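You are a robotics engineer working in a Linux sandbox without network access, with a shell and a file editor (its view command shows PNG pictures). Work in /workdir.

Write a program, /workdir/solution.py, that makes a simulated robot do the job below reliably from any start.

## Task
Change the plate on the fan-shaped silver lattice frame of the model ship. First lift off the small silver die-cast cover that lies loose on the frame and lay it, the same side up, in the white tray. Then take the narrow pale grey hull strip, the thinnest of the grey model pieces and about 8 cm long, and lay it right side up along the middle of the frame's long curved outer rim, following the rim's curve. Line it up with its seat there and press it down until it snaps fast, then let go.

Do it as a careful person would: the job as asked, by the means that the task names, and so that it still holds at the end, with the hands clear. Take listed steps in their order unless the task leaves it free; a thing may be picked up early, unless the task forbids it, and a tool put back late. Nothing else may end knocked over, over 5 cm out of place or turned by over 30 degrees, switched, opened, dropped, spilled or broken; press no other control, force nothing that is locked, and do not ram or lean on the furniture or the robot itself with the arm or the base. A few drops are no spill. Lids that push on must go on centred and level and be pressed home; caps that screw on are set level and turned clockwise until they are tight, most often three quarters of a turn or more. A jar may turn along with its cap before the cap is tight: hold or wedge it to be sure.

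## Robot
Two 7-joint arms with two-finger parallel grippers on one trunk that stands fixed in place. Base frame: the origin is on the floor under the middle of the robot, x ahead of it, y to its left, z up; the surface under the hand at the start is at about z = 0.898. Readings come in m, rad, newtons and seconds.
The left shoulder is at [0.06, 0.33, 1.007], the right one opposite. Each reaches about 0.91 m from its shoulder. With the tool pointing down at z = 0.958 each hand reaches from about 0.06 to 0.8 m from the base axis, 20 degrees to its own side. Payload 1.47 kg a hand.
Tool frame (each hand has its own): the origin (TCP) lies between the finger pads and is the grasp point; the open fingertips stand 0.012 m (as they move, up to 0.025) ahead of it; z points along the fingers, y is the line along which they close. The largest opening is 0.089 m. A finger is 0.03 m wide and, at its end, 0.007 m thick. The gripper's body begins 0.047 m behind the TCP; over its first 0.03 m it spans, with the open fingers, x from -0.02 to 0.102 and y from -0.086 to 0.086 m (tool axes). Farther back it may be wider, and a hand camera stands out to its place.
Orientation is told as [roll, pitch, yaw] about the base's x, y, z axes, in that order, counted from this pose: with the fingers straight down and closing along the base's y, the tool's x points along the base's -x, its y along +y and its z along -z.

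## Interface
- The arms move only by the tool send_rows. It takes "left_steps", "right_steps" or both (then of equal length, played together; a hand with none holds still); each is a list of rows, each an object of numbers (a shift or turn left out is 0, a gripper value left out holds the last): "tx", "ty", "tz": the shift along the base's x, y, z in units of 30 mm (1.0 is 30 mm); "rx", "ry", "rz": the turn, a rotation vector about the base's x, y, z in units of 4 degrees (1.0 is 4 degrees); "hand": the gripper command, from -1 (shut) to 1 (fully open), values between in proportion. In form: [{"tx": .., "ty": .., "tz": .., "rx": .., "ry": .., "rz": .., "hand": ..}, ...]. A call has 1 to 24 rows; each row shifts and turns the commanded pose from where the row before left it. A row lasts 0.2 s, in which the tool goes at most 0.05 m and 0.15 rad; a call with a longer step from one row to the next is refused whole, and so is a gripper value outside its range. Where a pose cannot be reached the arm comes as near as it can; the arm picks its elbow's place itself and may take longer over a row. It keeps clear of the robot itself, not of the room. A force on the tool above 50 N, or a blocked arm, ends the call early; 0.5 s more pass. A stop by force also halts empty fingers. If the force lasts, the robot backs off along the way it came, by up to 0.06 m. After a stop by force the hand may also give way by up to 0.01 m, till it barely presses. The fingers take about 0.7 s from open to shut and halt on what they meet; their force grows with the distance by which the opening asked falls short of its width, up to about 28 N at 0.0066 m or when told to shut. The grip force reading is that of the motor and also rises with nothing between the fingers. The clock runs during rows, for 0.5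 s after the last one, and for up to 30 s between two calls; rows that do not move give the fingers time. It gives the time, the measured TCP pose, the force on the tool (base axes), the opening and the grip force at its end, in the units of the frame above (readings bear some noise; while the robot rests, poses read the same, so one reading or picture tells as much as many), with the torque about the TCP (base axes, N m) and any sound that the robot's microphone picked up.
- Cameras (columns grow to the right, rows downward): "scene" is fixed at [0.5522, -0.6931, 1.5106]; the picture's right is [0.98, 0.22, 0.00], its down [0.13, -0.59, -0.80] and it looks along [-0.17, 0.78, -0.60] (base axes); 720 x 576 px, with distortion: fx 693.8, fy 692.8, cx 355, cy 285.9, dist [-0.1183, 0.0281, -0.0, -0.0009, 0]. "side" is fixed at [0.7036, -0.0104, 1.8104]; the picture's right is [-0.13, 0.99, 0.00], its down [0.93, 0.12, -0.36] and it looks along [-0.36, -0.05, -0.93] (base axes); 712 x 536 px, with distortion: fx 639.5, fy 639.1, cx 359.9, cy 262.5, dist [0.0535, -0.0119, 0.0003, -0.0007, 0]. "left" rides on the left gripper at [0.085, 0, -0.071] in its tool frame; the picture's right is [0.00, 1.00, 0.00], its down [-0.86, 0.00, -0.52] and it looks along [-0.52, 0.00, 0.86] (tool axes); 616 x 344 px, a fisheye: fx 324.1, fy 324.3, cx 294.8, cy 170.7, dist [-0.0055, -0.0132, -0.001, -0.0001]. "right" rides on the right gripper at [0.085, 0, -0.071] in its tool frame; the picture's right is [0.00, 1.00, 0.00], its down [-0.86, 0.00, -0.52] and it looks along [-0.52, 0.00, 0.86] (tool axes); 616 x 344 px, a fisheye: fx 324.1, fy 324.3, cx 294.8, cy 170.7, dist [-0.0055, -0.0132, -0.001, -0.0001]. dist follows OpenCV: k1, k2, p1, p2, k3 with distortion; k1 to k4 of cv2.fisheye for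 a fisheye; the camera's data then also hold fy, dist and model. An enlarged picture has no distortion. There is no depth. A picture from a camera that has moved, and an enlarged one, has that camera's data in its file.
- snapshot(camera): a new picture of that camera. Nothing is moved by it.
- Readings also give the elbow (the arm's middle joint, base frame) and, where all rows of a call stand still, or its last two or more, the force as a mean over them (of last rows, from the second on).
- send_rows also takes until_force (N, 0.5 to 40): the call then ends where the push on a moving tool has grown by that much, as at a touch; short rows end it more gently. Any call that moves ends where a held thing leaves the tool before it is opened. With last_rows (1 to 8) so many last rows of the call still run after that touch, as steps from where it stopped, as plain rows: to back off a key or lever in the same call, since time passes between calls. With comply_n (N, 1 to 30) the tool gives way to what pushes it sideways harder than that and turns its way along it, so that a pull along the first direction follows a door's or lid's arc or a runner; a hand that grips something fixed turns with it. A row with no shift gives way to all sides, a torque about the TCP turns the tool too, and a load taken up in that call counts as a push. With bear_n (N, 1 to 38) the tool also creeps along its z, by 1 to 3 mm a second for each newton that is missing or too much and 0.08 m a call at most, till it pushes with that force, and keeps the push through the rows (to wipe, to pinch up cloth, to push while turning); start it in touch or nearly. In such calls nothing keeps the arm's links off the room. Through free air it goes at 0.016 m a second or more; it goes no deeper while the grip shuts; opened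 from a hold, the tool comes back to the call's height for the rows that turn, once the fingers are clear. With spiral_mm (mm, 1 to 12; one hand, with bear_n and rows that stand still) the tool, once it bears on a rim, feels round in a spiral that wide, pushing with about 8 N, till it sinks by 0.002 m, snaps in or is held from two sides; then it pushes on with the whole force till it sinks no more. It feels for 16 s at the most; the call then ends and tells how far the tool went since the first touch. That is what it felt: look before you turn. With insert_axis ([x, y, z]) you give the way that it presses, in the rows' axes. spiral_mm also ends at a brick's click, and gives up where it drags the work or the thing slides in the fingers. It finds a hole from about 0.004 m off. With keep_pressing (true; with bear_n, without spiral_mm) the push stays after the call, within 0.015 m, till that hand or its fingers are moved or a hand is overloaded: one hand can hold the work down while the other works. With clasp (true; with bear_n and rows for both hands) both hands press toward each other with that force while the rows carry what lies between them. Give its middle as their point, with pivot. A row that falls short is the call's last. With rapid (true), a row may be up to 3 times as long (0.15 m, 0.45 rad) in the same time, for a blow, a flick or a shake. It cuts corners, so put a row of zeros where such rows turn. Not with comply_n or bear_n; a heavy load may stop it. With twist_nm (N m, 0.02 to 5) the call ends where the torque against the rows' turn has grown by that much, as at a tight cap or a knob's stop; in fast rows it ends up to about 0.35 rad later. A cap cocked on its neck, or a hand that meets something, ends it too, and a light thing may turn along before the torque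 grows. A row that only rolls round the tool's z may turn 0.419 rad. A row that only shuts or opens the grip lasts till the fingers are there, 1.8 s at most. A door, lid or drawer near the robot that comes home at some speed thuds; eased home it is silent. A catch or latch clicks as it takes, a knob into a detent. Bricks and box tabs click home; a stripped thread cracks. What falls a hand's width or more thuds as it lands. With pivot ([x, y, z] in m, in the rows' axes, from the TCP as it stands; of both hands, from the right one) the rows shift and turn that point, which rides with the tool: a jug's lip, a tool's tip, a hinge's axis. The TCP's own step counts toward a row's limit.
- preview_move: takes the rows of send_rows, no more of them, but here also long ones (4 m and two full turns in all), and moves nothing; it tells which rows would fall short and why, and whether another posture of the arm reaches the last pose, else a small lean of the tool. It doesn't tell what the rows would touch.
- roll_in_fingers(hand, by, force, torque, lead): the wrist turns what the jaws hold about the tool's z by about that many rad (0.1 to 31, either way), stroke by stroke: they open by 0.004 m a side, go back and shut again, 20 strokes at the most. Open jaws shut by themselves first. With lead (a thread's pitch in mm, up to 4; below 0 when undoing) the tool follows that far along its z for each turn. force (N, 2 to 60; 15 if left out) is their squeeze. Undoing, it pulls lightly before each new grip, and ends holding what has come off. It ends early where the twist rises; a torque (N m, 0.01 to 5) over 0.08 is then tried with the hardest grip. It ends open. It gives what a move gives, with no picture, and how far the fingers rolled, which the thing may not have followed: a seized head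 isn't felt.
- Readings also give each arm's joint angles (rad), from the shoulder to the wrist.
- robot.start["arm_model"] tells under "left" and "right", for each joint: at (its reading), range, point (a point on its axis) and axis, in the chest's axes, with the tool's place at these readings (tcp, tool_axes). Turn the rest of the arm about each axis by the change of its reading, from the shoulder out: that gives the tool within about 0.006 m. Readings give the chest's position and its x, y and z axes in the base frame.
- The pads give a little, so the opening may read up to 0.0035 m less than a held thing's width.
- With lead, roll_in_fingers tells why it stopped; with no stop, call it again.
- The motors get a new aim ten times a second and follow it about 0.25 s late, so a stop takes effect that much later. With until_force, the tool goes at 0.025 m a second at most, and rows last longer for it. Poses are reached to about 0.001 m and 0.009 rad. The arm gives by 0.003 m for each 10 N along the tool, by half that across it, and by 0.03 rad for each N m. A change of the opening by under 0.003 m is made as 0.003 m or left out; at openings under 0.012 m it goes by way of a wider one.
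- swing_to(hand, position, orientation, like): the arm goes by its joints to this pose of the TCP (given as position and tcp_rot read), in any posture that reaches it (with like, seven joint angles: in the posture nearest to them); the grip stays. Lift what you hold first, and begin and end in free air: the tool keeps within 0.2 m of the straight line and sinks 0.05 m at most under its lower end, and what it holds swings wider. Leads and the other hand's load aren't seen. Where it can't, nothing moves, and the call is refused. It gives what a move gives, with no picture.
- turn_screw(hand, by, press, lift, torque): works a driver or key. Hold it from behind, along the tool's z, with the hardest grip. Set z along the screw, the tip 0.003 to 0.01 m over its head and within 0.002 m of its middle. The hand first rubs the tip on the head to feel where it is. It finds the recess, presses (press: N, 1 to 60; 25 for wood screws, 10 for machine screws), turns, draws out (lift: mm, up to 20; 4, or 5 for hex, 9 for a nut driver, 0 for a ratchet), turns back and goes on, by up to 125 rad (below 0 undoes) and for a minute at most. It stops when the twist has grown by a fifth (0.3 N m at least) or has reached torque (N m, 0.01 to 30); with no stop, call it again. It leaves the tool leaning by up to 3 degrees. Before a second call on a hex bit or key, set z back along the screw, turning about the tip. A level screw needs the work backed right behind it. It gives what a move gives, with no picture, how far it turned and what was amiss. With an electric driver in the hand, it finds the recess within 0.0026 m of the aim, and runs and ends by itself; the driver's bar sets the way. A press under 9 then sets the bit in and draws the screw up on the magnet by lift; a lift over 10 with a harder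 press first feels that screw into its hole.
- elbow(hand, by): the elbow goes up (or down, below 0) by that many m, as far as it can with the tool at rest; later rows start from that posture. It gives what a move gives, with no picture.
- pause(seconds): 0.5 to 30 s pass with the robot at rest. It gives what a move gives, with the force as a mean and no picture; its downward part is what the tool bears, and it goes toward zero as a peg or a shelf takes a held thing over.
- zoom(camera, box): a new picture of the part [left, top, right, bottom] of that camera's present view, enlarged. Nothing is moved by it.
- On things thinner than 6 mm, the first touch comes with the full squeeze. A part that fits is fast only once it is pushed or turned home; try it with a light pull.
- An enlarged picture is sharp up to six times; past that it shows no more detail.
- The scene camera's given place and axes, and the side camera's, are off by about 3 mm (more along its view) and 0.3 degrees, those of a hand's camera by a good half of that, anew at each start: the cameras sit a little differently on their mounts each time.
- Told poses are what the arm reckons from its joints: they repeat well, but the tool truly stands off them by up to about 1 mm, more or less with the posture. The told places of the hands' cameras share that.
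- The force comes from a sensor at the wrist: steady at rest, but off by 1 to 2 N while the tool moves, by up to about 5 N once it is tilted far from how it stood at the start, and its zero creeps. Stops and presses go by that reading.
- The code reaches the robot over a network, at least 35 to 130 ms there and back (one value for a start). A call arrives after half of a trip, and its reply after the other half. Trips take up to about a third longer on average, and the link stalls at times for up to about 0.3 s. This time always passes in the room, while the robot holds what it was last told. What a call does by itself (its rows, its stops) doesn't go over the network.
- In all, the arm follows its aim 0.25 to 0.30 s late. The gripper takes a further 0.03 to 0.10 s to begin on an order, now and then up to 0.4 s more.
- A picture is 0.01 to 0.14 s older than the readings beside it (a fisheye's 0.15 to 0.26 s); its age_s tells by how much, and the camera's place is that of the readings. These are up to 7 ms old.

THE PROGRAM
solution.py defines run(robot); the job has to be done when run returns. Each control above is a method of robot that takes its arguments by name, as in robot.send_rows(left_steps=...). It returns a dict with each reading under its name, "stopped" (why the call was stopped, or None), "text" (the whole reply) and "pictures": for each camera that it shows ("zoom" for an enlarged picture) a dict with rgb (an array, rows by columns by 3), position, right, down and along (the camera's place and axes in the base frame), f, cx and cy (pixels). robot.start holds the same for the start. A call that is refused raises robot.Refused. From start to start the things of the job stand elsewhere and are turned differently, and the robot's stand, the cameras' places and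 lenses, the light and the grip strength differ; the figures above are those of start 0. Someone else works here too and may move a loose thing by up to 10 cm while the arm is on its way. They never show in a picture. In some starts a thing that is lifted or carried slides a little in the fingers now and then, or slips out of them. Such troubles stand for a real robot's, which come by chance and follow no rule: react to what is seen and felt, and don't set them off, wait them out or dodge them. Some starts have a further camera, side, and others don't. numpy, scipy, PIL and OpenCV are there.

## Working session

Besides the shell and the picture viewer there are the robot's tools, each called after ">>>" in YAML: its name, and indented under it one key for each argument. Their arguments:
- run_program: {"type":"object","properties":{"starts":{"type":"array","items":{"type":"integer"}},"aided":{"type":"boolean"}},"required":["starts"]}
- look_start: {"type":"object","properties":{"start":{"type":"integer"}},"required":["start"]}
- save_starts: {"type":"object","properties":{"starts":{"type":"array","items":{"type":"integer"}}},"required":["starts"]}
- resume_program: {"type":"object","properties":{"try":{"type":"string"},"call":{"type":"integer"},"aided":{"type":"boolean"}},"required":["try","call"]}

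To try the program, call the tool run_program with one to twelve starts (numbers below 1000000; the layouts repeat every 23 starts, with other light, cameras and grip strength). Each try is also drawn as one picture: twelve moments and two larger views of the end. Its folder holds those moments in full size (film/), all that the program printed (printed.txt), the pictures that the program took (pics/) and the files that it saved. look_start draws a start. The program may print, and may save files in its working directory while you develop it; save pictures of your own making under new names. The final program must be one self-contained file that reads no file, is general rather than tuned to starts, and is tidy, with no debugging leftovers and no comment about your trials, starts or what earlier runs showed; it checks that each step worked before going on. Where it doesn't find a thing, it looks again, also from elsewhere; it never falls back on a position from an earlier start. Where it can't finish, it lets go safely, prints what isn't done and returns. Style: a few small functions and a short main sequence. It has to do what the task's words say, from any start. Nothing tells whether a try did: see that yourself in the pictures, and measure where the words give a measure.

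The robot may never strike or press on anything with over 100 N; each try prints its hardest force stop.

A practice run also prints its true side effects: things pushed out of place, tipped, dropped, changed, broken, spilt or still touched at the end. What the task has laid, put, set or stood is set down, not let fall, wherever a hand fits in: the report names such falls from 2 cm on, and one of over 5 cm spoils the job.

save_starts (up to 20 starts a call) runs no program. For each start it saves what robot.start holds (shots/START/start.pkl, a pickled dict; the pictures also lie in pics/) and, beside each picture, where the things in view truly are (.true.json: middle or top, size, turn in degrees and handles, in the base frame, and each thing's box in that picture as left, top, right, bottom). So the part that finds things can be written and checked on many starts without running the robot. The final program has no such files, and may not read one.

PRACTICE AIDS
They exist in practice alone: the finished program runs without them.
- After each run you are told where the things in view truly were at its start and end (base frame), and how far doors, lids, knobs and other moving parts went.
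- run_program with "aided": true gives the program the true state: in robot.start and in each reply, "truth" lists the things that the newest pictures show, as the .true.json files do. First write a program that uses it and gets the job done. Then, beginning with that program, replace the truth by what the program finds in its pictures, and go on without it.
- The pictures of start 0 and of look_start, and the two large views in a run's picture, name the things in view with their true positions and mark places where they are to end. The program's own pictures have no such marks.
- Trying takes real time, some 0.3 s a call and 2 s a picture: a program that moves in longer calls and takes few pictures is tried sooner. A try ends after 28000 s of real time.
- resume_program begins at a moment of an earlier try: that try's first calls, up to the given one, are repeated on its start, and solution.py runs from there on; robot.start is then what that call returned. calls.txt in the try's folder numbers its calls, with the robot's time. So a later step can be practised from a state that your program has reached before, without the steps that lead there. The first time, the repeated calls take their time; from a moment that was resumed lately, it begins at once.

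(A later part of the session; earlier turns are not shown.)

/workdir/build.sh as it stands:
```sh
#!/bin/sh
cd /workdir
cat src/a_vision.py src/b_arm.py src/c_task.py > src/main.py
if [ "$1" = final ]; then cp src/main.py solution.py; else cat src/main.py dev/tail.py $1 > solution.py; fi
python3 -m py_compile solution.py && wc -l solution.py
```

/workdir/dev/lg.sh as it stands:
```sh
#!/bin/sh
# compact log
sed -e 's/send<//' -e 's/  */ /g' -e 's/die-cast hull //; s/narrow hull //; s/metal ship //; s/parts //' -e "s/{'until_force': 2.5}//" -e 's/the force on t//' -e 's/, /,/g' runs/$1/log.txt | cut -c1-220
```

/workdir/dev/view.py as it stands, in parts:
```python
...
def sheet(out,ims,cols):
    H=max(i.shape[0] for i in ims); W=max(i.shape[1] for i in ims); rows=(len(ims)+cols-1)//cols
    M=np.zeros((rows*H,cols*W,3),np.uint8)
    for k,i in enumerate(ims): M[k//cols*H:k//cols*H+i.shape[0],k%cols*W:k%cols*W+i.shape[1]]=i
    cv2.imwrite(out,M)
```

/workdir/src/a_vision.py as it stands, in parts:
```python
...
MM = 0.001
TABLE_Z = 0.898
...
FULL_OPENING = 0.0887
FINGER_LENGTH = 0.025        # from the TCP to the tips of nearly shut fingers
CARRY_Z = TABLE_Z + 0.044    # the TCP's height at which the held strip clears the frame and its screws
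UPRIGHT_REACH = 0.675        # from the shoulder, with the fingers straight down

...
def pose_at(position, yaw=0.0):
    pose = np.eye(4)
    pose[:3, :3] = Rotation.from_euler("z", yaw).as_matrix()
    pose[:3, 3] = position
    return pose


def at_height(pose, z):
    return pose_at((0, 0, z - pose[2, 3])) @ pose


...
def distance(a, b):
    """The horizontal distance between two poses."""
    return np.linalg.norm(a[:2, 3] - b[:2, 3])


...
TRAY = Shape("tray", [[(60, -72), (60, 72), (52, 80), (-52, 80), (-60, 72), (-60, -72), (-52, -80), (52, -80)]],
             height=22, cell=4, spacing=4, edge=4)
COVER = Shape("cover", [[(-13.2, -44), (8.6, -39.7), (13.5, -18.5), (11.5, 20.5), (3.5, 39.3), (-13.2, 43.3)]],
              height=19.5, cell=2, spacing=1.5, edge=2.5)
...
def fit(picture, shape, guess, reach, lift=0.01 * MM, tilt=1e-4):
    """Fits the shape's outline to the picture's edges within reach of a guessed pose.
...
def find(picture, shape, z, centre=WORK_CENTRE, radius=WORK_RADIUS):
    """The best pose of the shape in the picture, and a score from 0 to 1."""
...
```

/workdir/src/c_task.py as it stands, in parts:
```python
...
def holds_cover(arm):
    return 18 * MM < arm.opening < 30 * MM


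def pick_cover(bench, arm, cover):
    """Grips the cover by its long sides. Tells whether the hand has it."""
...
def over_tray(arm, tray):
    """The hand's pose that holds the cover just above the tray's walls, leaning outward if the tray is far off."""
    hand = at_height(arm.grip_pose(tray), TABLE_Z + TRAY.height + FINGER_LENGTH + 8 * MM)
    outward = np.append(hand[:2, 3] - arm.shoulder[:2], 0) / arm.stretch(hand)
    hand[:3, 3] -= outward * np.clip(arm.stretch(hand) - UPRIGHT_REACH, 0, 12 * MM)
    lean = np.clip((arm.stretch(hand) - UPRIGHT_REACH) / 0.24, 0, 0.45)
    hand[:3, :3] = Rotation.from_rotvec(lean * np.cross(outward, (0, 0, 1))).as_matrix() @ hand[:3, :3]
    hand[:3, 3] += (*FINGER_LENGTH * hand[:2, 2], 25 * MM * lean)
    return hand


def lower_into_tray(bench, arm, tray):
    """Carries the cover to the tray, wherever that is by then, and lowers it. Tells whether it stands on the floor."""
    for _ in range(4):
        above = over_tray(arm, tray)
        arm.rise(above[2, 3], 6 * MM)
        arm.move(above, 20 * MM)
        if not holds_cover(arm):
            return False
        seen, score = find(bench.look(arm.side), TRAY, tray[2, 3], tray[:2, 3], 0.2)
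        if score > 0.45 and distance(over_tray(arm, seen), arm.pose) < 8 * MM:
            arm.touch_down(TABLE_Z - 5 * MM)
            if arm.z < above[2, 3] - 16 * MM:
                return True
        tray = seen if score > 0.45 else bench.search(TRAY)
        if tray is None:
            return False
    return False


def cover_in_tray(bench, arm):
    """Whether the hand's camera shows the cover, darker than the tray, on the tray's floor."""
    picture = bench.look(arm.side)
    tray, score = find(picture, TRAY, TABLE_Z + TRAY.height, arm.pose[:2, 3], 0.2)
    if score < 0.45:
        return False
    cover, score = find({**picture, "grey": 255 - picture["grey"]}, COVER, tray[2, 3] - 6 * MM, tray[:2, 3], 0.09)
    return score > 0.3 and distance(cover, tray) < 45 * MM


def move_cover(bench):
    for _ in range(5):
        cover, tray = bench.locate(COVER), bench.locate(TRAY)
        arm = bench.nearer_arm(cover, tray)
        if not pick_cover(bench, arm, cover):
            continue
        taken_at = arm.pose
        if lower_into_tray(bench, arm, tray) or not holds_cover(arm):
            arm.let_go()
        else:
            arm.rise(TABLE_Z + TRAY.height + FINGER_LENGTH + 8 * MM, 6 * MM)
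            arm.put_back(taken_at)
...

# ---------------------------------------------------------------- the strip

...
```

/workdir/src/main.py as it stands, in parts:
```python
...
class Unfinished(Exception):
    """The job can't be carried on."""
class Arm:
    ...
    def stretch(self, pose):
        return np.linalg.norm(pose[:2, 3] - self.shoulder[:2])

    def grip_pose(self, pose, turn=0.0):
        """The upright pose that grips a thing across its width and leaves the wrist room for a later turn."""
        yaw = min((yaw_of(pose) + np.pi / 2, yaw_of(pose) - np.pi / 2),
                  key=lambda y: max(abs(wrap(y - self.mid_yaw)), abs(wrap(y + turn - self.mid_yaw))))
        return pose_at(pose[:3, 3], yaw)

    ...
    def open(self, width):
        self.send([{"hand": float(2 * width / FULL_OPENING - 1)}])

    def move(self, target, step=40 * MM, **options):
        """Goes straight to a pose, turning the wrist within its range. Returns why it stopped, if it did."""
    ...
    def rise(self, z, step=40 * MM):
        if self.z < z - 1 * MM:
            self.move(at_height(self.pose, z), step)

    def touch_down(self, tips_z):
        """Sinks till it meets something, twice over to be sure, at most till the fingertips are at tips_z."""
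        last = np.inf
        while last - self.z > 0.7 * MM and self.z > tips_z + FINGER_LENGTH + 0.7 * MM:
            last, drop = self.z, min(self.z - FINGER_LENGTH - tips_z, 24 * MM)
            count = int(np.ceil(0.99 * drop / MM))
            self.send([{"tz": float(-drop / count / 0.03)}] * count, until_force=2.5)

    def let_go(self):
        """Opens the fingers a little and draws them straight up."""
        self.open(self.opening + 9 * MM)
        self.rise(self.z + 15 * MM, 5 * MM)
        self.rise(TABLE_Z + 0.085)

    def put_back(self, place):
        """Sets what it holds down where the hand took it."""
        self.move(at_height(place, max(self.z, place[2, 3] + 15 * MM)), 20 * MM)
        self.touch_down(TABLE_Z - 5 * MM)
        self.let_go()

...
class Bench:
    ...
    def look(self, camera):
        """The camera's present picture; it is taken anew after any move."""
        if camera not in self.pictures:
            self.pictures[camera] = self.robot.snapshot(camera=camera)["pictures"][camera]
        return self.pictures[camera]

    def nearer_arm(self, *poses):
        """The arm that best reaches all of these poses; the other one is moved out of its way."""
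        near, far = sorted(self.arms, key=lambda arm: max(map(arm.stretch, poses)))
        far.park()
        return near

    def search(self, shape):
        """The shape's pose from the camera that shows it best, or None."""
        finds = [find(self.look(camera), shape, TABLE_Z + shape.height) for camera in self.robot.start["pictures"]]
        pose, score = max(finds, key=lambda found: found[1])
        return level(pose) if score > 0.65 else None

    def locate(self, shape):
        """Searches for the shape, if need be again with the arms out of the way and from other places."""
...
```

View /tmp/s.png

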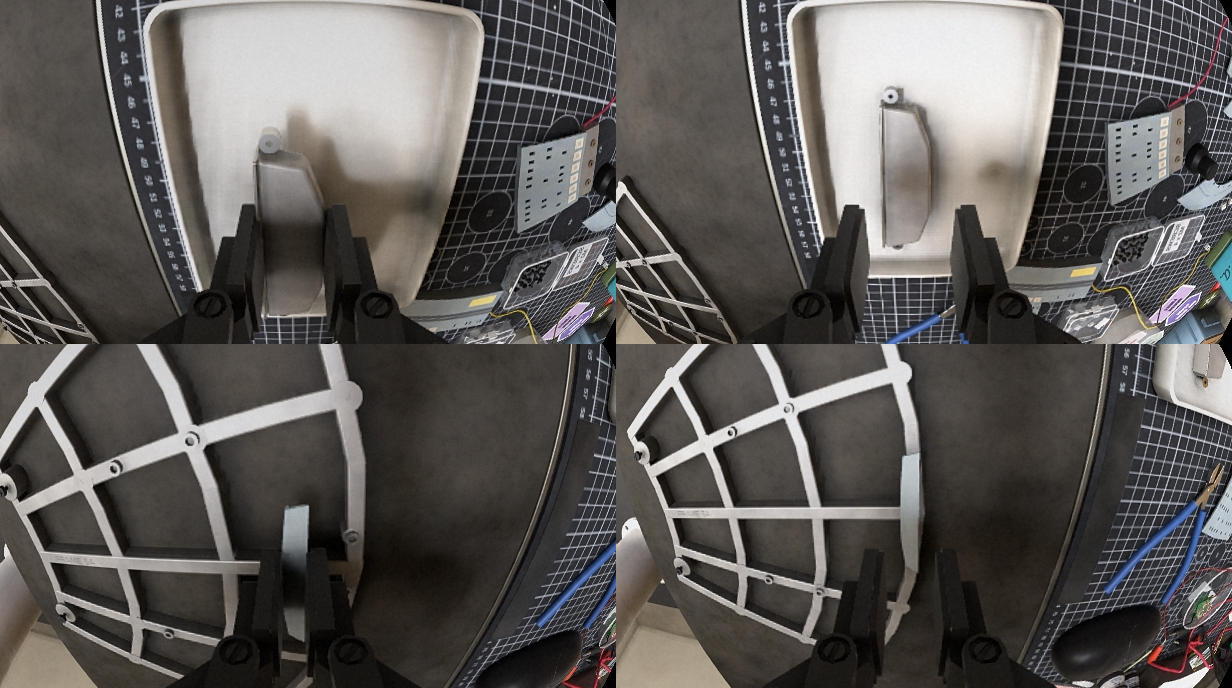

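```bash
cd /workdir && python3 - <<'E'
import re
s=open('src/c_task.py').read()
a=s.index('def lower_into_tray'); b=s.index('# ---------------------------------------------------------------- the strip')
s=s[:a]+'''def lower_into_tray(bench, arm, tray):
    """Carries the cover to the tray, wherever that is by then, and lowers it. Tells whether it stands on the floor."""
    aside = at_height(arm.pose, OVER_WALLS_Z)
    for _ in range(4):
        arm.rise(OVER_WALLS_Z, 6 * MM)
        arm.move(over_tray(arm, tray), 20 * MM)
        if not holds_cover(arm):
            return False
        seen, share = fit(bench.look(arm.side), TRAY, tray, 20 * MM, lift=3 * MM, tilt=0.005)
        if share > 0.5:
            arm.move(over_tray(arm, seen), 20 * MM)
            above = arm.z
            arm.touch_down(TABLE_Z - 5 * MM)
            if arm.z < above - 16 * MM:
                return True
            arm.rise(above, 6 * MM)
        arm.move(aside, 20 * MM)
        tray = bench.search(TRAY)
        if tray is None:
            break
    return False


def cover_in_tray(bench, arm, tray):
    """Looks from above whether the cover, darker than the tray, lies on the tray's floor."""
    view = at_height(arm.grip_pose(tray), TABLE_Z + 0.14)
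    view[:2, 3] += 0.06 * (arm.shoulder[:2] - view[:2, 3]) / arm.stretch(view)
    arm.open(FULL_OPENING)
    arm.move(view)
    picture = bench.look(arm.side)
    tray, score = find(picture, TRAY, TABLE_Z + TRAY.height, tray[:2, 3], 0.2)
    if score < 0.45:
        return False
    cover, score = find({**picture, "grey": 255 - picture["grey"]}, COVER, tray[2, 3] - 6 * MM, tray[:2, 3], 0.09)
    return score > 0.25 and distance(cover, tray) < 45 * MM


def move_cover(bench):
    for _ in range(5):
        cover, tray = bench.locate(COVER), bench.locate(TRAY)
        arm = bench.nearer_arm(cover, tray)
        if not pick_cover(bench, arm, cover):
            continue
        taken_at = arm.pose
        if not lower_into_tray(bench, arm, tray) and holds_cover(arm):
            arm.put_back(taken_at)
            continue
        arm.let_go()
        if cover_in_tray(bench, arm, arm.pose @ pose_at((0, 0, 0), np.pi / 2)):
            return
    raise Unfinished("the cover is not in the tray")


'''+s[b:]
s=s.replace('TABLE_Z + TRAY.height + FINGER_LENGTH + 8 * MM','OVER_WALLS_Z')
open('src/c_task.py','w').write(s)
s=open('src/a_vision.py').read()
s=s.replace('UPRIGHT_REACH =','OVER_WALLS_Z = TABLE_Z + 0.055   # the same for the held cover and the tray\'s walls\nUPRIGHT_REACH =',1)
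open('src/a_vision.py','w').write(s)
E
./build.sh
```

```text
617 solution.py
```

>>> run_program:
  starts: [1,2,3,5,6,7]
  aided: true

```text
start 1: the program ran to its end; ended at 87 s after 53 calls; force stops 0; side effects: none; picture: runs/016_start1/film.png
truly, at the start (base frame, m): die-cast hull cover middle [0.513, -0.051, 0.912], turned -90.0 degrees; parts tray top [0.72, 0.0, 0.903], turned -90.0 degrees; metal ship frame middle [0.482, -0.05, 0.903], turned -90.0 degrees; narrow hull strip middle [0.449, 0.198, 0.899], turned -90.0 degrees; starboard frame screw middle [0.401, -0.094, 0.913], turned to -0.0 degrees (shut 0.0, open 3240.0); phone middle [0.695, 0.293, 0.906], turned -96.0 degrees; tweezers middle [0.696, 0.13, 0.905], turned -21.0 degrees; tweezers leg middle [0.691, 0.138, 0.905], turned to -0.0 degrees (shut 0.0, open 5.0); strip of black tape middle [0.649, -0.161, 0.9], turned -90.0 degrees; cable clip middle [0.657, 0.405, 0.906], turned -62.0 degrees; remote number 9 key middle [0.751, 0.21, 0.917], slid to -0.0 (shut 0.0, open 0.001); remote number 8 key middle [0.754, 0.22, 0.917], slid to -0.0 (shut 0.0, open 0.001); remote number 7 key middle [0.757, 0.231, 0.917], slid to -0.0 (shut 0.0, open 0.001); remote number 6 key middle [0.761, 0.207, 0.917], slid to -0.0 (shut 0.0, open 0.001); remote number 5 key middle [0.764, 0.217, 0.917], slid to -0.0 (shut 0.0, open 0.001); remote number 4 key middle [0.767, 0.227, 0.917], slid to -0.0 (shut 0.0, open 0.001)
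truly, at the end (base frame, m): die-cast hull cover middle [0.707, -0.006, 0.909], turned -92.0 degrees; parts tray top [0.72, 0.0, 0.903], turned -90.0 degrees; metal ship frame middle [0.482, -0.049, 0.903], turned -90.0 degrees; bridge deck middle [0.448, 0.713, 0.907], turned -90.0 degrees; model holder stand middle [0.66, -0.442, 0.93], turned -90.0 degrees; pipette middle [0.643, 0.508, 0.905], turned 8.0 degrees; black pigment tub middle [0.634, -0.589, 0.922], turned -90.0 degrees; white charging plug middle [0.627, 0.569, 0.9], turned 180.0 degrees; cable clip middle [0.657, 0.405, 0.906], turned -62.0 degrees; work light key middle [0.673, 0.543, 0.936], slid to -0.0 (shut 0.0, open 0.001); mixing cup middle [0.681, 0.49, 0.92], turned -50.0 degrees; starboard frame screw middle [0.402, -0.094, 0.913], turned to 0.0 degrees (shut 0.0, open 3240.0); hand drill grip middle [0.697, -0.441, 0.914], turned -86.0 degrees; pocket work light middle [0.693, 0.538, 0.915], turned -90.0 degrees
truly, parts that move: starboard frame screw turns from 0 (shut) to 3240 (open) degrees: -0 at the start, -0 to -0 on the way, 0 at the end; tweezers leg turns from 0 (shut) to 5 (open) degrees: -0 at the start, -0 to -0 on the way, -0 at the end; remote number 9 key slides from 0 (shut) to 1 (open) mm: -0 at the start, -0 to -0 on the way, -0 at the end; remote number 8 key slides from 0 (shut) to 1 (open) mm: -0 at the start, -0 to -0 on the way, -0 at the end; remote number 7 key slides from 0 (shut) to 1 (open) mm: -0 at the start, -0 to -0 on the way, -0 at the end; remote number 6 key slides from 0 (shut) to 1 (open) mm: -0 at the start, -0 to -0 on the way, -0 at the end; remote number 5 key slides from 0 (shut) to 1 (open) mm: -0 at the start, -0 to -0 on the way, -0 at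 the end; remote number 4 key slides from 0 (shut) to 1 (open) mm: -0 at the start, -0 to -0 on the way, -0 at the end

start 2: the program ran to its end; ended at 81 s after 54 calls; force stops 0; side effects: none; picture: runs/016_start2/film.png
truly, at the start (base frame, m): die-cast hull cover middle [0.421, -0.193, 0.912], turned -90.0 degrees; parts tray top [0.67, -0.05, 0.903], turned -90.0 degrees; metal ship frame middle [0.39, -0.192, 0.903], turned -90.0 degrees; narrow hull strip middle [0.399, 0.148, 0.899], turned -90.0 degrees; starboard frame screw middle [0.309, -0.236, 0.913], turned to -0.0 degrees (shut 0.0, open 3240.0); port frame screw middle [0.309, -0.148, 0.913], turned to -0.0 degrees (shut 0.0, open 3240.0); tweezers middle [0.646, 0.08, 0.905], turned -21.0 degrees; tweezers leg middle [0.641, 0.088, 0.905], turned to -0.0 degrees (shut 0.0, open 5.0); phone middle [0.645, 0.243, 0.906], turned -96.0 degrees; parts tray middle [0.67, -0.05, 0.91], turned -90.0 degrees; remote number 9 key middle [0.701, 0.16, 0.917], slid to -0.0 (shut 0.0, open 0.001); measuring cup middle [0.714, 0.11, 0.916], turned -90.0 degrees; remote number 8 key middle [0.704, 0.17, 0.917], slid to -0.0 (shut 0.0, open 0.001); remote number 6 key middle [0.711, 0.157, 0.917], slid to -0.0 (shut 0.0, open 0.001); remote number 7 key middle [0.707, 0.181, 0.917], slid to -0.0 (shut 0.0, open 0.001); remote number 5 key middle [0.714, 0.167, 0.917], slid to -0.0 (shut 0.0, open 0.001)
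truly, at the end (base frame, m): die-cast hull cover middle [0.671, -0.048, 0.909], turned -91.0 degrees; parts tray top [0.67, -0.05, 0.903], turned -90.0 degrees; metal ship frame middle [0.39, -0.192, 0.903], turned -90.0 degrees; bridge deck middle [0.398, 0.663, 0.907], turned -90.0 degrees; model holder stand middle [0.61, -0.492, 0.93], turned -90.0 degrees; pipette middle [0.593, 0.458, 0.905], turned 8.0 degrees; white charging plug middle [0.577, 0.519, 0.9], turned 180.0 degrees; work light key middle [0.623, 0.493, 0.936], slid to -0.0 (shut 0.0, open 0.001); mixing cup middle [0.631, 0.44, 0.92], turned -50.0 degrees; cable clip middle [0.607, 0.355, 0.906], turned -62.0 degrees; black pigment tub middle [0.584, -0.639, 0.922], turned -90.0 degrees; pocket work light middle [0.643, 0.488, 0.915], turned -90.0 degrees; hand drill grip middle [0.647, -0.491, 0.914], turned -86.0 degrees; narrow hull strip middle [0.399, 0.148, 0.899], turned -90.0 degrees; work light dimmer key middle [0.667, 0.493, 0.936], slid to -0.0 (shut 0.0, open 0.001); pink sanding stick middle [0.651, -0.435, 0.902], turned -28.0 degrees
truly, parts that move: starboard frame screw turns from 0 (shut) to 3240 (open) degrees: -0 at the start, -0 to -0 on the way, 0 at the end; port frame screw turns from 0 (shut) to 3240 (open) degrees: -0 at the start, -0 to -0 on the way, 0 at the end; tweezers leg turns from 0 (shut) to 5 (open) degrees: -0 at the start, -0 to -0 on the way, -0 at the end; remote number 9 key slides from 0 (shut) to 1 (open) mm: -0 at the start, -0 to -0 on the way, -0 at the end; remote number 8 key slides from 0 (shut) to 1 (open) mm: -0 at the start, -0 to -0 on the way, -0 at the end; remote number 6 key slides from 0 (shut) to 1 (open) mm: -0 at the start, -0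 to -0 on the way, -0 at the end; remote number 7 key slides from 0 (shut) to 1 (open) mm: -0 at the start, -0 to -0 on the way, -0 at the end; remote number 5 key slides from 0 (shut) to 1 (open) mm: -0 at the start, -0 to -0 on the way, -0 at the end
Not done: the cover is nowhere to be seen

start 3: the program ran to its end; ended at 82 s after 54 calls; force stops 0; side effects: none; picture: runs/016_start3/film.png
truly, at the start (base frame, m): die-cast hull cover middle [0.511, -0.101, 0.912], turned -90.0 degrees; parts tray top [0.72, -0.05, 0.903], turned -90.0 degrees; metal ship frame middle [0.48, -0.1, 0.903], turned -90.0 degrees; narrow hull strip middle [0.449, 0.148, 0.899], turned -90.0 degrees; strip of black tape middle [0.649, -0.211, 0.9], turned -90.0 degrees; nipper handle middle [0.711, -0.227, 0.904], turned to -0.0 degrees (shut 0.0, open 16.0); parts tray middle [0.72, -0.05, 0.91], turned -90.0 degrees; tweezers middle [0.696, 0.08, 0.905], turned -21.0 degrees; tweezers leg middle [0.691, 0.088, 0.905], turned to -0.0 degrees (shut 0.0, open 5.0)
truly, at the end (base frame, m): die-cast hull cover middle [0.705, -0.054, 0.909], turned -92.0 degrees; parts tray top [0.72, -0.05, 0.903], turned -90.0 degrees; metal ship frame middle [0.48, -0.1, 0.903], turned -90.0 degrees; bridge deck middle [0.448, 0.663, 0.907], turned -90.0 degrees; model holder stand middle [0.66, -0.492, 0.93], turned -90.0 degrees; pipette middle [0.643, 0.458, 0.905], turned 8.0 degrees; white charging plug middle [0.627, 0.519, 0.9], turned 180.0 degrees; work light key middle [0.673, 0.493, 0.936], slid to -0.0 (shut 0.0, open 0.001); narrow hull strip middle [0.449, 0.148, 0.899], turned -90.0 degrees; cable clip middle [0.657, 0.355, 0.906], turned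 -62.0 degrees; mixing cup middle [0.681, 0.44, 0.92], turned -50.0 degrees; black pigment tub middle [0.634, -0.639, 0.922], turned -90.0 degrees; water bottle cap middle [0.45, 0.86, 1.051], turned -90.0 degrees; pocket work light middle [0.693, 0.488, 0.915], turned -90.0 degrees; hand drill grip middle [0.697, -0.491, 0.914], turned -86.0 degrees
truly, parts that move: nipper handle turns from 0 (shut) to 16 (open) degrees: -0 at the start, -0 to -0 on the way, -0 at the end; tweezers leg turns from 0 (shut) to 5 (open) degrees: -0 at the start, -0 to -0 on the way, -0 at the end; work light key slides from 0 (shut) to 1 (open) mm: -0 at the start, -0 to -0 on the way, -0 at the end; remote number 9 key slides from 0 (shut) to 1 (open) mm: -0 at the start, -0 to -0 on the way, -0 at the end; port frame screw turns from 0 (shut) to 3240 (open) degrees: 0 at the start, 0 to 0 on the way, 0 at the end; starboard frame screw turns from 0 (shut) to 3240 (open) degrees: 0 at the start, 0 to 0 on the way, 0 at the end; lamp remote key slides from 0 (shut) to 1 (open) mm: -0 at the start, -0 to -0 on the way, -0 at the end
Not done: the cover is nowhere to be seen

start 5: the program ran to its end; ended at 84 s after 54 calls; force stops 0; side effects: none; picture: runs/016_start5/film.png
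truly, at the start (base frame, m): die-cast hull cover middle [0.496, -0.051, 0.912], turned -90.0 degrees; parts tray top [0.67, 0.0, 0.903], turned -90.0 degrees; metal ship frame middle [0.465, -0.05, 0.903], turned -90.0 degrees; narrow hull strip middle [0.399, 0.198, 0.899], turned -90.0 degrees; strip of black tape middle [0.599, -0.161, 0.9], turned -90.0 degrees; tweezers middle [0.646, 0.13, 0.905], turned -21.0 degrees; tweezers leg middle [0.641, 0.138, 0.905], turned to -0.0 degrees (shut 0.0, open 5.0); nipper handle middle [0.661, -0.177, 0.904], turned to -0.0 degrees (shut 0.0, open 16.0); phone middle [0.645, 0.293, 0.906], turned -96.0 degrees; computer mouse middle [0.661, -0.287, 0.918], turned -78.0 degrees; parts tray middle [0.67, 0.0, 0.91], turned -90.0 degrees
truly, at the end (base frame, m): die-cast hull cover middle [0.657, -0.004, 0.909], turned -93.0 degrees; parts tray top [0.67, 0.0, 0.903], turned -90.0 degrees; metal ship frame middle [0.465, -0.05, 0.903], turned -90.0 degrees; model holder stand middle [0.61, -0.442, 0.93], turned -90.0 degrees; narrow hull strip middle [0.399, 0.198, 0.899], turned -90.0 degrees; pipette middle [0.593, 0.508, 0.905], turned 8.0 degrees; bridge deck middle [0.398, 0.713, 0.907], turned -90.0 degrees; black pigment tub middle [0.584, -0.589, 0.922], turned -90.0 degrees; cable clip middle [0.607, 0.405, 0.906], turned -62.0 degrees; white charging plug middle [0.577, 0.569, 0.9], turned 180.0 degrees; work light key middle [0.623, 0.543, 0.936], slid to -0.0 (shut 0.0, open 0.001); mixing cup middle [0.631, 0.49, 0.92], turned -50.0 degrees; hand drill grip middle [0.647, -0.441, 0.914], turned -86.0 degrees; pocket work light middle [0.643, 0.538, 0.915], turned -90.0 degrees; lamp remote key middle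 [0.663, 0.443, 0.922], slid to -0.0 (shut 0.0, open 0.001); work light dimmer key middle [0.667, 0.543, 0.936], slid to -0.0 (shut 0.0, open 0.001)
truly, parts that move: tweezers leg turns from 0 (shut) to 5 (open) degrees: -0 at the start, -0 to -0 on the way, -0 at the end; nipper handle turns from 0 (shut) to 16 (open) degrees: -0 at the start, -0 to -0 on the way, -0 at the end; work light key slides from 0 (shut) to 1 (open) mm: -0 at the start, -0 to -0 on the way, -0 at the end; lamp remote key slides from 0 (shut) to 1 (open) mm: -0 at the start, -0 to -0 on the way, -0 at the end; work light dimmer key slides from 0 (shut) to 1 (open) mm: -0 at the start, -0 to -0 on the way, -0 at the end; remote number 9 key slides from 0 (shut) to 1 (open) mm: -0 at the start, -0 to -0 on the way, -0 at the end; port frame screw turns from 0 (shut) to 3240 (open) degrees: 0 at the start, 0 to 0 on the way, 0 at the end; port screw shank slides from 0 (shut) to 4 (open) mm: 0 at the start, 0 to 0 on the way, 0 at the end
Not done: the cover is nowhere to be seen

start 6: the program ran to its end; ended at 72 s after 54 calls; force stops 0; side effects: none; picture: runs/016_start6/film.png
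truly, at the start (base frame, m): die-cast hull cover middle [0.503, -0.101, 0.912], turned -90.0 degrees; parts tray top [0.67, -0.05, 0.903], turned -90.0 degrees; metal ship frame middle [0.472, -0.1, 0.903], turned -90.0 degrees; narrow hull strip middle [0.399, 0.148, 0.899], turned -90.0 degrees; strip of black tape middle [0.599, -0.211, 0.9], turned -90.0 degrees; nipper handle middle [0.661, -0.227, 0.904], turned to -0.0 degrees (shut 0.0, open 16.0); tweezers middle [0.646, 0.08, 0.905], turned -21.0 degrees; tweezers leg middle [0.641, 0.088, 0.905], turned to -0.0 degrees (shut 0.0, open 5.0); parts tray middle [0.67, -0.05, 0.91], turned -90.0 degrees; phone middle [0.645, 0.243, 0.906], turned -96.0 degrees; computer mouse middle [0.661, -0.337, 0.918], turned -78.0 degrees; sprue nippers middle [0.707, -0.23, 0.904], turned -106.0 degrees; remote number 9 key middle [0.701, 0.16, 0.917], slid to -0.0 (shut 0.0, open 0.001); remote number 8 key middle [0.704, 0.17, 0.917], slid to -0.0 (shut 0.0, open 0.001); cable clip middle [0.607, 0.355, 0.906], turned -62.0 degrees; remote number 7 key middle [0.707, 0.181, 0.917], slid to -0.0 (shut 0.0, open 0.001)
truly, at the end (base frame, m): die-cast hull cover middle [0.573, -0.08, 0.908], turned -92.0 degrees; parts tray top [0.67, -0.05, 0.903], turned -90.0 degrees; metal ship frame middle [0.472, -0.1, 0.903], turned -90.0 degrees; bridge deck middle [0.398, 0.663, 0.907], turned -90.0 degrees; model holder stand middle [0.61, -0.492, 0.93], turned -90.0 degrees; pipette middle [0.593, 0.458, 0.905], turned 8.0 degrees; white charging plug middle [0.577, 0.519, 0.9], turned 180.0 degrees; work light key middle [0.623, 0.493, 0.936], slid to -0.0 (shut 0.0, open 0.001); mixing cup middle [0.631, 0.44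, 0.92], turned -50.0 degrees; cable clip middle [0.607, 0.355, 0.906], turned -62.0 degrees; camera record key middle [0.633, 0.595, 0.949], slid to -0.0 (shut 0.0, open 0.001); black pigment tub middle [0.584, -0.639, 0.922], turned -90.0 degrees; pocket work light middle [0.643, 0.488, 0.915], turned -90.0 degrees; narrow hull strip middle [0.399, 0.148, 0.899], turned -90.0 degrees; hand drill grip middle [0.647, -0.491, 0.914], turned -86.0 degrees; work light dimmer key middle [0.667, 0.493, 0.936], slid to -0.0 (shut 0.0, open 0.001)
truly, parts that move: nipper handle turns from 0 (shut) to 16 (open) degrees: -0 at the start, -0 to -0 on the way, -0 at the end; tweezers leg turns from 0 (shut) to 5 (open) degrees: -0 at the start, -0 to -0 on the way, -0 at the end; remote number 9 key slides from 0 (shut) to 1 (open) mm: -0 at the start, -0 to -0 on the way, -0 at the end; remote number 8 key slides from 0 (shut) to 1 (open) mm: -0 at the start, -0 to -0 on the way, -0 at the end; remote number 7 key slides from 0 (shut) to 1 (open) mm: -0 at the start, -0 to -0 on the way, -0 at the end; work light key slides from 0 (shut) to 1 (open) mm: -0 at the start, -0 to -0 on the way, -0 at the end; camera record key slides from 0 (shut) to 1 (open) mm: -0 at the start, -0 to -0 on the way, -0 at the end; port frame screw turns from 0 (shut) to 3240 (open) degrees: 0 at the start, 0 to 0 on the way, 0 at the end
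Not done: the cover is not in the tray

start 7: the program ran to its end; ended at 134 s after 93 calls; force stops 0; side effects: none; picture: runs/016_start7/film.png
truly, at the start (base frame, m): die-cast hull cover middle [0.319, -0.151, 0.912], turned -90.0 degrees; parts tray top [0.62, -0.1, 0.903], turned -90.0 degrees; metal ship frame middle [0.288, -0.15, 0.903], turned -90.0 degrees; starboard frame screw middle [0.207, -0.194, 0.913], turned to -0.0 degrees (shut 0.0, open 3240.0); narrow hull strip middle [0.349, 0.098, 0.899], turned -90.0 degrees; strip of black tape middle [0.549, -0.261, 0.9], turned -90.0 degrees; port frame screw middle [0.207, -0.106, 0.913], turned to -0.0 degrees (shut 0.0, open 3240.0); nipper handle middle [0.611, -0.277, 0.904], turned to -0.0 degrees (shut 0.0, open 16.0); computer mouse middle [0.611, -0.387, 0.918], turned -78.0 degrees; tweezers leg middle [0.591, 0.038, 0.905], turned to -0.0 degrees (shut 0.0, open 5.0); tweezers middle [0.596, 0.03, 0.905], turned -21.0 degrees; phone middle [0.595, 0.193, 0.906], turned -96.0 degrees; window insert middle [0.599, -0.452, 0.901], turned -19.0 degrees; sprue nippers middle [0.657, -0.28, 0.904], turned -106.0 degrees; window insert middle [0.609, -0.453, 0.901], turned -7.0 degrees; model holder stand middle [0.56, -0.542, 0.93], turned -90.0 degrees
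truly, at the end (base frame, m): die-cast hull cover middle [0.622, -0.1, 0.909], turned -91.0 degrees; parts tray top [0.62, -0.1, 0.903], turned -90.0 degrees; metal ship frame middle [0.288, -0.15, 0.903], turned -90.0 degrees; bridge deck middle [0.348, 0.613, 0.907], turned -90.0 degrees; white charging plug middle [0.527, 0.469, 0.9], turned 180.0 degrees; work light key middle [0.573, 0.443, 0.936], slid to -0.0 (shut 0.0, open 0.001); pipette middle [0.543, 0.408, 0.905], turned 8.0 degrees; model holder stand middle [0.56, -0.542, 0.93], turned -90.0 degrees; mixing cup middle [0.581, 0.39, 0.92], turned -50.0 degrees; pocket work light middle [0.593, 0.438, 0.915], turned -90.0 degrees; work light dimmer key middle [0.617, 0.443, 0.936], slid to -0.0 (shut 0.0, open 0.001); cable clip middle [0.557, 0.305, 0.906], turned -62.0 degrees; window insert middle [0.599, -0.452, 0.901], turned -19.0 degrees; water bottle cap middle [0.35, 0.81, 1.051], turned -90.0 degrees; hand drill grip middle [0.597, -0.541, 0.914], turned -86.0 degrees; small camera middle [0.607, 0.544, 0.922], turned -148.0 degrees
truly, parts that move: starboard frame screw turns from 0 (shut) to 3240 (open) degrees: -0 at the start, -0 to -0 on the way, 0 at the end; port frame screw turns from 0 (shut) to 3240 (open) degrees: -0 at the start, -0 to -0 on the way, 0 at the end; nipper handle turns from 0 (shut) to 16 (open) degrees: -0 at the start, -0 to -0 on the way, -0 at the end; tweezers leg turns from 0 (shut) to 5 (open) degrees: -0 at the start, -0 to -0 on the way, -0 at the end; work light key slides from 0 (shut) to 1 (open) mm: -0 at the start, -0 to -0 on the way, -0 at the end; work light dimmer key slides from 0 (shut) to 1 (open) mm: -0 at the start, -0 to -0 on the way,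 -0 at the end; remote number 3 key slides from 0 (shut) to 1 (open) mm: -0 at the start, -0 to -0 on the way, -0 at the end; torch button slides from 0 (shut) to 2 (open) mm: -0 at the start, -0 to -0 on the way, -0 at the end
Not done: the cover is nowhere to be seen
```

```bash
cd /workdir && for s in 2 3 5 7; do echo == $s; dev/lg.sh 016_start$s | grep -A3 -m3 'snapshot' | grep -E 'fit|find' | head -3; done; dev/lg.sh 016_start6 | tail -n +9 | head -70
```

```text
== 2
 fit tray (665.4 -51.3 923.5 | 0.00 0.00 0.02) -> (670.8 -44.9 920.8 | 0.04 0.01 0.04) 0.77
 find tray (670.3 -45.6 921.6 | 0.00 0.03 179.97) 0.83
 find cover (606.0 -29.0 915.0 | 0.00 0.00 -179.61) 0.39
== 3
 fit tray (721.3 -48.5 923.6 | 0.00 0.00 0.16) -> (716.8 -48.2 922.5 | -0.02 0.02 -0.38) 0.75
 find tray (704.9 -63.3 910.6 | 0.08 -0.00 89.78) 0.38
 find cover (668.8 -412.4 917.3 | -0.00 -0.02 63.65) 0.46
== 5
 fit tray (665.5 -1.2 924.5 | 0.00 0.00 0.06) -> (667.9 1.9 920.7 | -0.03 0.02 -0.20) 0.78
 find tray (666.4 1.9 920.5 | -0.01 -0.02 -0.21) 0.78
 find cover (602.2 17.8 913.0 | 0.00 -0.00 178.84) 0.37
== 7
 find tray (621.2 -96.7 921.9 | 0.00 0.02 179.97) 0.81
 find cover (556.9 -79.4 915.5 | 0.00 -0.00 -179.77) 0.35
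 find cover (775.2 317.3 917.3 | 0.00 -0.02 -87.87) 0.48
 find tray (673.1 -49.9 916.9 | 0.03 -0.08 -0.13) 0.88
 find tray (662.7 -50.5 920.8 | -0.04 -0.12 0.20) 0.76
 find tray (805.8 285.7 919.4 | -0.02 -0.00 113.88) 0.29
 find tray (666.5 -47.6 918.3 | 0.03 -0.02 -0.12) 0.94
 1 5.7 L move n=9 p=[329.7,449.9,1167.4] rot=[-0.3,0.2,0.0] F=[0.1,0.0,0.0] op=88.8 g=0 
 2 6.9 R open n=1 p=[364.1,-142.2,1117.8] rot=[0.0,-0.1,0.2] F=[0.3,-0.3,0.1] op=44.3 g=0 
 3 10.1 R move n=13 p=[503.9,-102.8,972.5] rot=[-0.3,0.1,-89.9] F=[0.4,-0.5,0.2] op=44.3 g=0 
 4 zoom {'camera': 'right','box': [159,119,419,249]}
 find cover (500.6 -95.5 916.8 | 0.05 0.01 0.05) 0.67
 5 11.6 R move n=3 p=[500.0,-95.3,946.0] rot=[0.1,-0.2,-89.7] F=[0.5,0.1,0.5] op=44.3 g=0 
 6 16.1 R touch_down n=24  p=[500.8,-95.0,930.7] rot=[0.1,-0.2,-89.7] F=[0.3,-0.2,0.6] op=44.3 g=0 STOP  
 7 17.3 R touch_down n=13  p=[500.8,-95.1,930.8] rot=[0.1,-0.2,-89.7] F=[0.4,-0.2,0.2] op=44.3 g=1 STOP  
 8 18.1 R move n=1 p=[500.2,-95.0,933.7] rot=[0.1,-0.2,-89.7] F=[0.1,-0.1,0.0] op=44.3 g=0 
 9 19.3 R open n=1 p=[500.3,-95.3,933.7] rot=[0.1,-0.2,-89.7] F=[0.1,-0.1,0.1] op=24.8 g=28 
 TRUE cover ([0.501,-0.101,0.912],-92.0,0)
 10 20.7 R move n=4 p=[500.0,-95.4,953.6] rot=[0.1,-0.2,-89.7] F=[0.0,-0.3,-0.7] op=24.8 g=27 
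 TRUE cover ([0.501,-0.101,0.932],-92.0,0)
 11 22.5 R move n=9 p=[611.6,-63.2,953.2] rot=[0.3,0.0,-90.2] F=[0.1,0.0,-0.1] op=0.0 g=21 STOP the held thing left the tool; the commanded pose is now the measured one 
 TRUE cover ([0.573,-0.08,0.908],-92.0,28)
 12 23.6 R open n=1 p=[611.2,-63.1,953.5] rot=[0.3,0.0,-90.2] F=[0.1,0.0,0.2] op=10.1 g=0 
 13 24.9 R move n=4 p=[611.4,-63.5,969.0] rot=[0.3,0.0,-90.2] F=[0.1,-0.4,-0.2] op=10.1 g=0 
 14 25.7 R move n=1 p=[611.0,-63.2,981.4] rot=[0.3,0.0,-90.2] F=[0.3,-0.2,-0.3] op=10.1 g=0 
 15 27.1 R open n=1 p=[611.2,-63.0,982.5] rot=[0.3,0.0,-90.2] F=[0.1,-0.2,0.1] op=88.8 g=0 
 16 28.5 R move n=3 p=[556.8,-89.4,1038.5] rot=[0.4,0.0,-90.2] F=[0.0,-0.2,0.3] op=88.8 g=0 
 17 snapshot {'camera': 'right'}
 find tray (667.5 -43.9 919.5 | -0.01 -0.01 179.95) 0.69
 find cover (593.0 -45.4 913.6 | -0.00 -0.00 -179.99) 0.34
 18 snapshot {'camera': 'scene'}
 find cover (622.7 -404.8 917.5 | -0.01 -0.00 -116.86) 0.49
 find cover (877.7 -106.4 917.6 | -0.01 -0.01 -11.23) 0.21
 19 snapshot {'camera': 'left'}
 find cover (558.6 -72.4 917.1 | -0.00 -0.01 -179.34) 0.40
 20 snapshot {'camera': 'side'}
 find cover (812.6 -421.4 917.5 | -0.00 0.00 -95.75) 0.66
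 find tray (673.0 -50.1 916.5 | 0.05 -0.08 -0.13) 0.85
 find tray (666.9 -43.6 920.1 | -0.01 -0.00 179.95) 0.67
 find tray (657.4 -39.5 926.3 | -0.04 -0.38 0.98) 0.67
 find tray (808.9 -160.1 920.4 | 0.01 -0.00 93.18) 0.21
 21 33.3 R open n=1 p=[557.4,-89.4,1037.5] rot=[0.0,-0.3,-90.2] F=[0.0,-0.3,0.2] op=44.3 g=0 
 22 36.0 R move n=13 p=[744.0,-334.9,989.1] rot=[0.0,0.4,-160.8] F=[-0.1,-0.5,-0.4] op=44.3 g=0 
 23 zoom {'camera': 'right','box': [356,47,616,177]}
 find cover (826.1 -430.6 917.7 | 0.00 -0.00 -93.94) 0.29
 24 snapshot {'camera': 'right'}
 find cover (753.5 -454.8 915.8 | 0.01 -0.00 -6.88) 0.39
 25 snapshot {'camera': 'scene'}
 find cover (622.5 -404.8 917.4 | -0.01 0.00 -116.94) 0.49
 find cover (633.2 -336.5 916.9 | 0.02 -0.01 -84.26) 0.38
 26 snapshot {'camera': 'left'}
 find cover (248.8 276.0 917.5 | 0.00 0.00 -179.74) 0.45
 27 snapshot {'camera': 'side'}
 find cover (187.0 -284.6 917.5 | 0.00 -0.00 7.81) 0.55
 28 40.3 R move n=2 p=[742.3,-335.1,993.8] rot=[0.1,0.3,-160.8] F=[0.0,-0.3,0.3] op=44.3 g=0 
 29 45.5 R move n=22 p=[331.0,-449.6,1168.0] rot=[-0.1,-0.2,-0.1] F=[0.2,-0.5,0.2] op=44.3 g=0 
 30 snapshot {'camera': 'scene'}
 find cover (622.7 -404.7 917.4 | -0.01 0.00 -116.94) 0.54
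 31 snapshot {'camera': 'right'}
 find cover (682.1 280.9 917.7 | 0.00 -0.01 76.56) 0.65
 32 snapshot {'camera': 'left'}
 find cover (558.5 -72.7 917.5 | -0.00 0.01 -178.81) 0.41
 33 snapshot {'camera': 'side'}
 find cover (812.6 -421.3 917.5 | -0.00 0.00 -95.77) 0.67
 find tray (673.1 -49.9 917.1 | 0.03 -0.08 -0.13) 0.88
 find tray (659.8 -55.8 922.5 | -0.01 -0.16 -0.19) 0.90
 find tray (660.2 -42.0 924.7 | -0.09 -0.27 0.56) 0.84
 find tray (666.1 -47.6 919.0 | 0.03 -0.07 -0.09) 0.94
 34 48.9 R open n=1 p=[331.2,-449.2,1167.9] rot=[-0.1,-0.1,-0.2] F=[0.3,0.0,0.3] op=44.3 g=0 
 35 53.8 R move n=24 p=[730.1,-426.5,1005.2] rot=[0.3,0.1,-153.7] F=[0.4,0.2,-0.1] op=44.3 g=0 
 36 54.6 R move n=1 p=[730.5,-427.6,1006.0] rot=[0.3,0.3,-154.1] F=[0.5,-0.2,0.3] op=44.3 g=0 
 37 zoom {'camera': 'right','box': [222,0,482,130]}
 find cover (790.3 -408.8 917.1 | 0.00 -0.00 -95.80) 0.36
```

```bash
cd /workdir && ls runs/016_start6/pics/*.png | tr '\n' ' '; cat > /tmp/a.py <<'E'
exec(open('/workdir/dev/view.py').read())
def nth(run,cam,i): return sorted(glob.glob(f'runs/{run}/pics/*_{cam}.png'))[i]
ims=[cv2.imread(p) for p in [nth('016_start6','right',1),nth('016_start2','right',2),nth('016_start3','right',2),nth('016_start5','right',2),nth('016_start7','right',2),nth('016_start1','right',2)]]
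sheet('/tmp/s.png',ims,2)
E
python3 /tmp/a.py
```

```text
runs/016_start6/pics/000_left.png runs/016_start6/pics/000_right.png runs/016_start6/pics/000_scene.png runs/016_start6/pics/000_side.png runs/016_start6/pics/005_zoom.png runs/016_start6/pics/022_right.png runs/016_start6/pics/023_scene.png runs/016_start6/pics/024_left.png runs/016_start6/pics/025_side.png runs/016_start6/pics/029_zoom.png runs/016_start6/pics/030_right.png runs/016_start6/pics/031_scene.png runs/016_start6/pics/032_left.png runs/016_start6/pics/033_side.png runs/016_start6/pics/037_scene.png runs/016_start6/pics/038_right.png runs/016_start6/pics/039_left.png runs/016_start6/pics/040_side.png runs/016_start6/pics/045_zoom.png runs/016_start6/pics/046_right.png runs/016_start6/pics/047_scene.png runs/016_start6/pics/048_left.png runs/016_start6/pics/049_side.png runs/016_start6/pics/052_zoom.png runs/016_start6/pics/053_right.png runs/016_start6/pics/055_scene.png runs/016_start6/pics/056_left.png runs/016_start6/pics/057_side.png runs/016_start6/pics/060_zoom.png runs/016_start6/pics/061_right.png 
```

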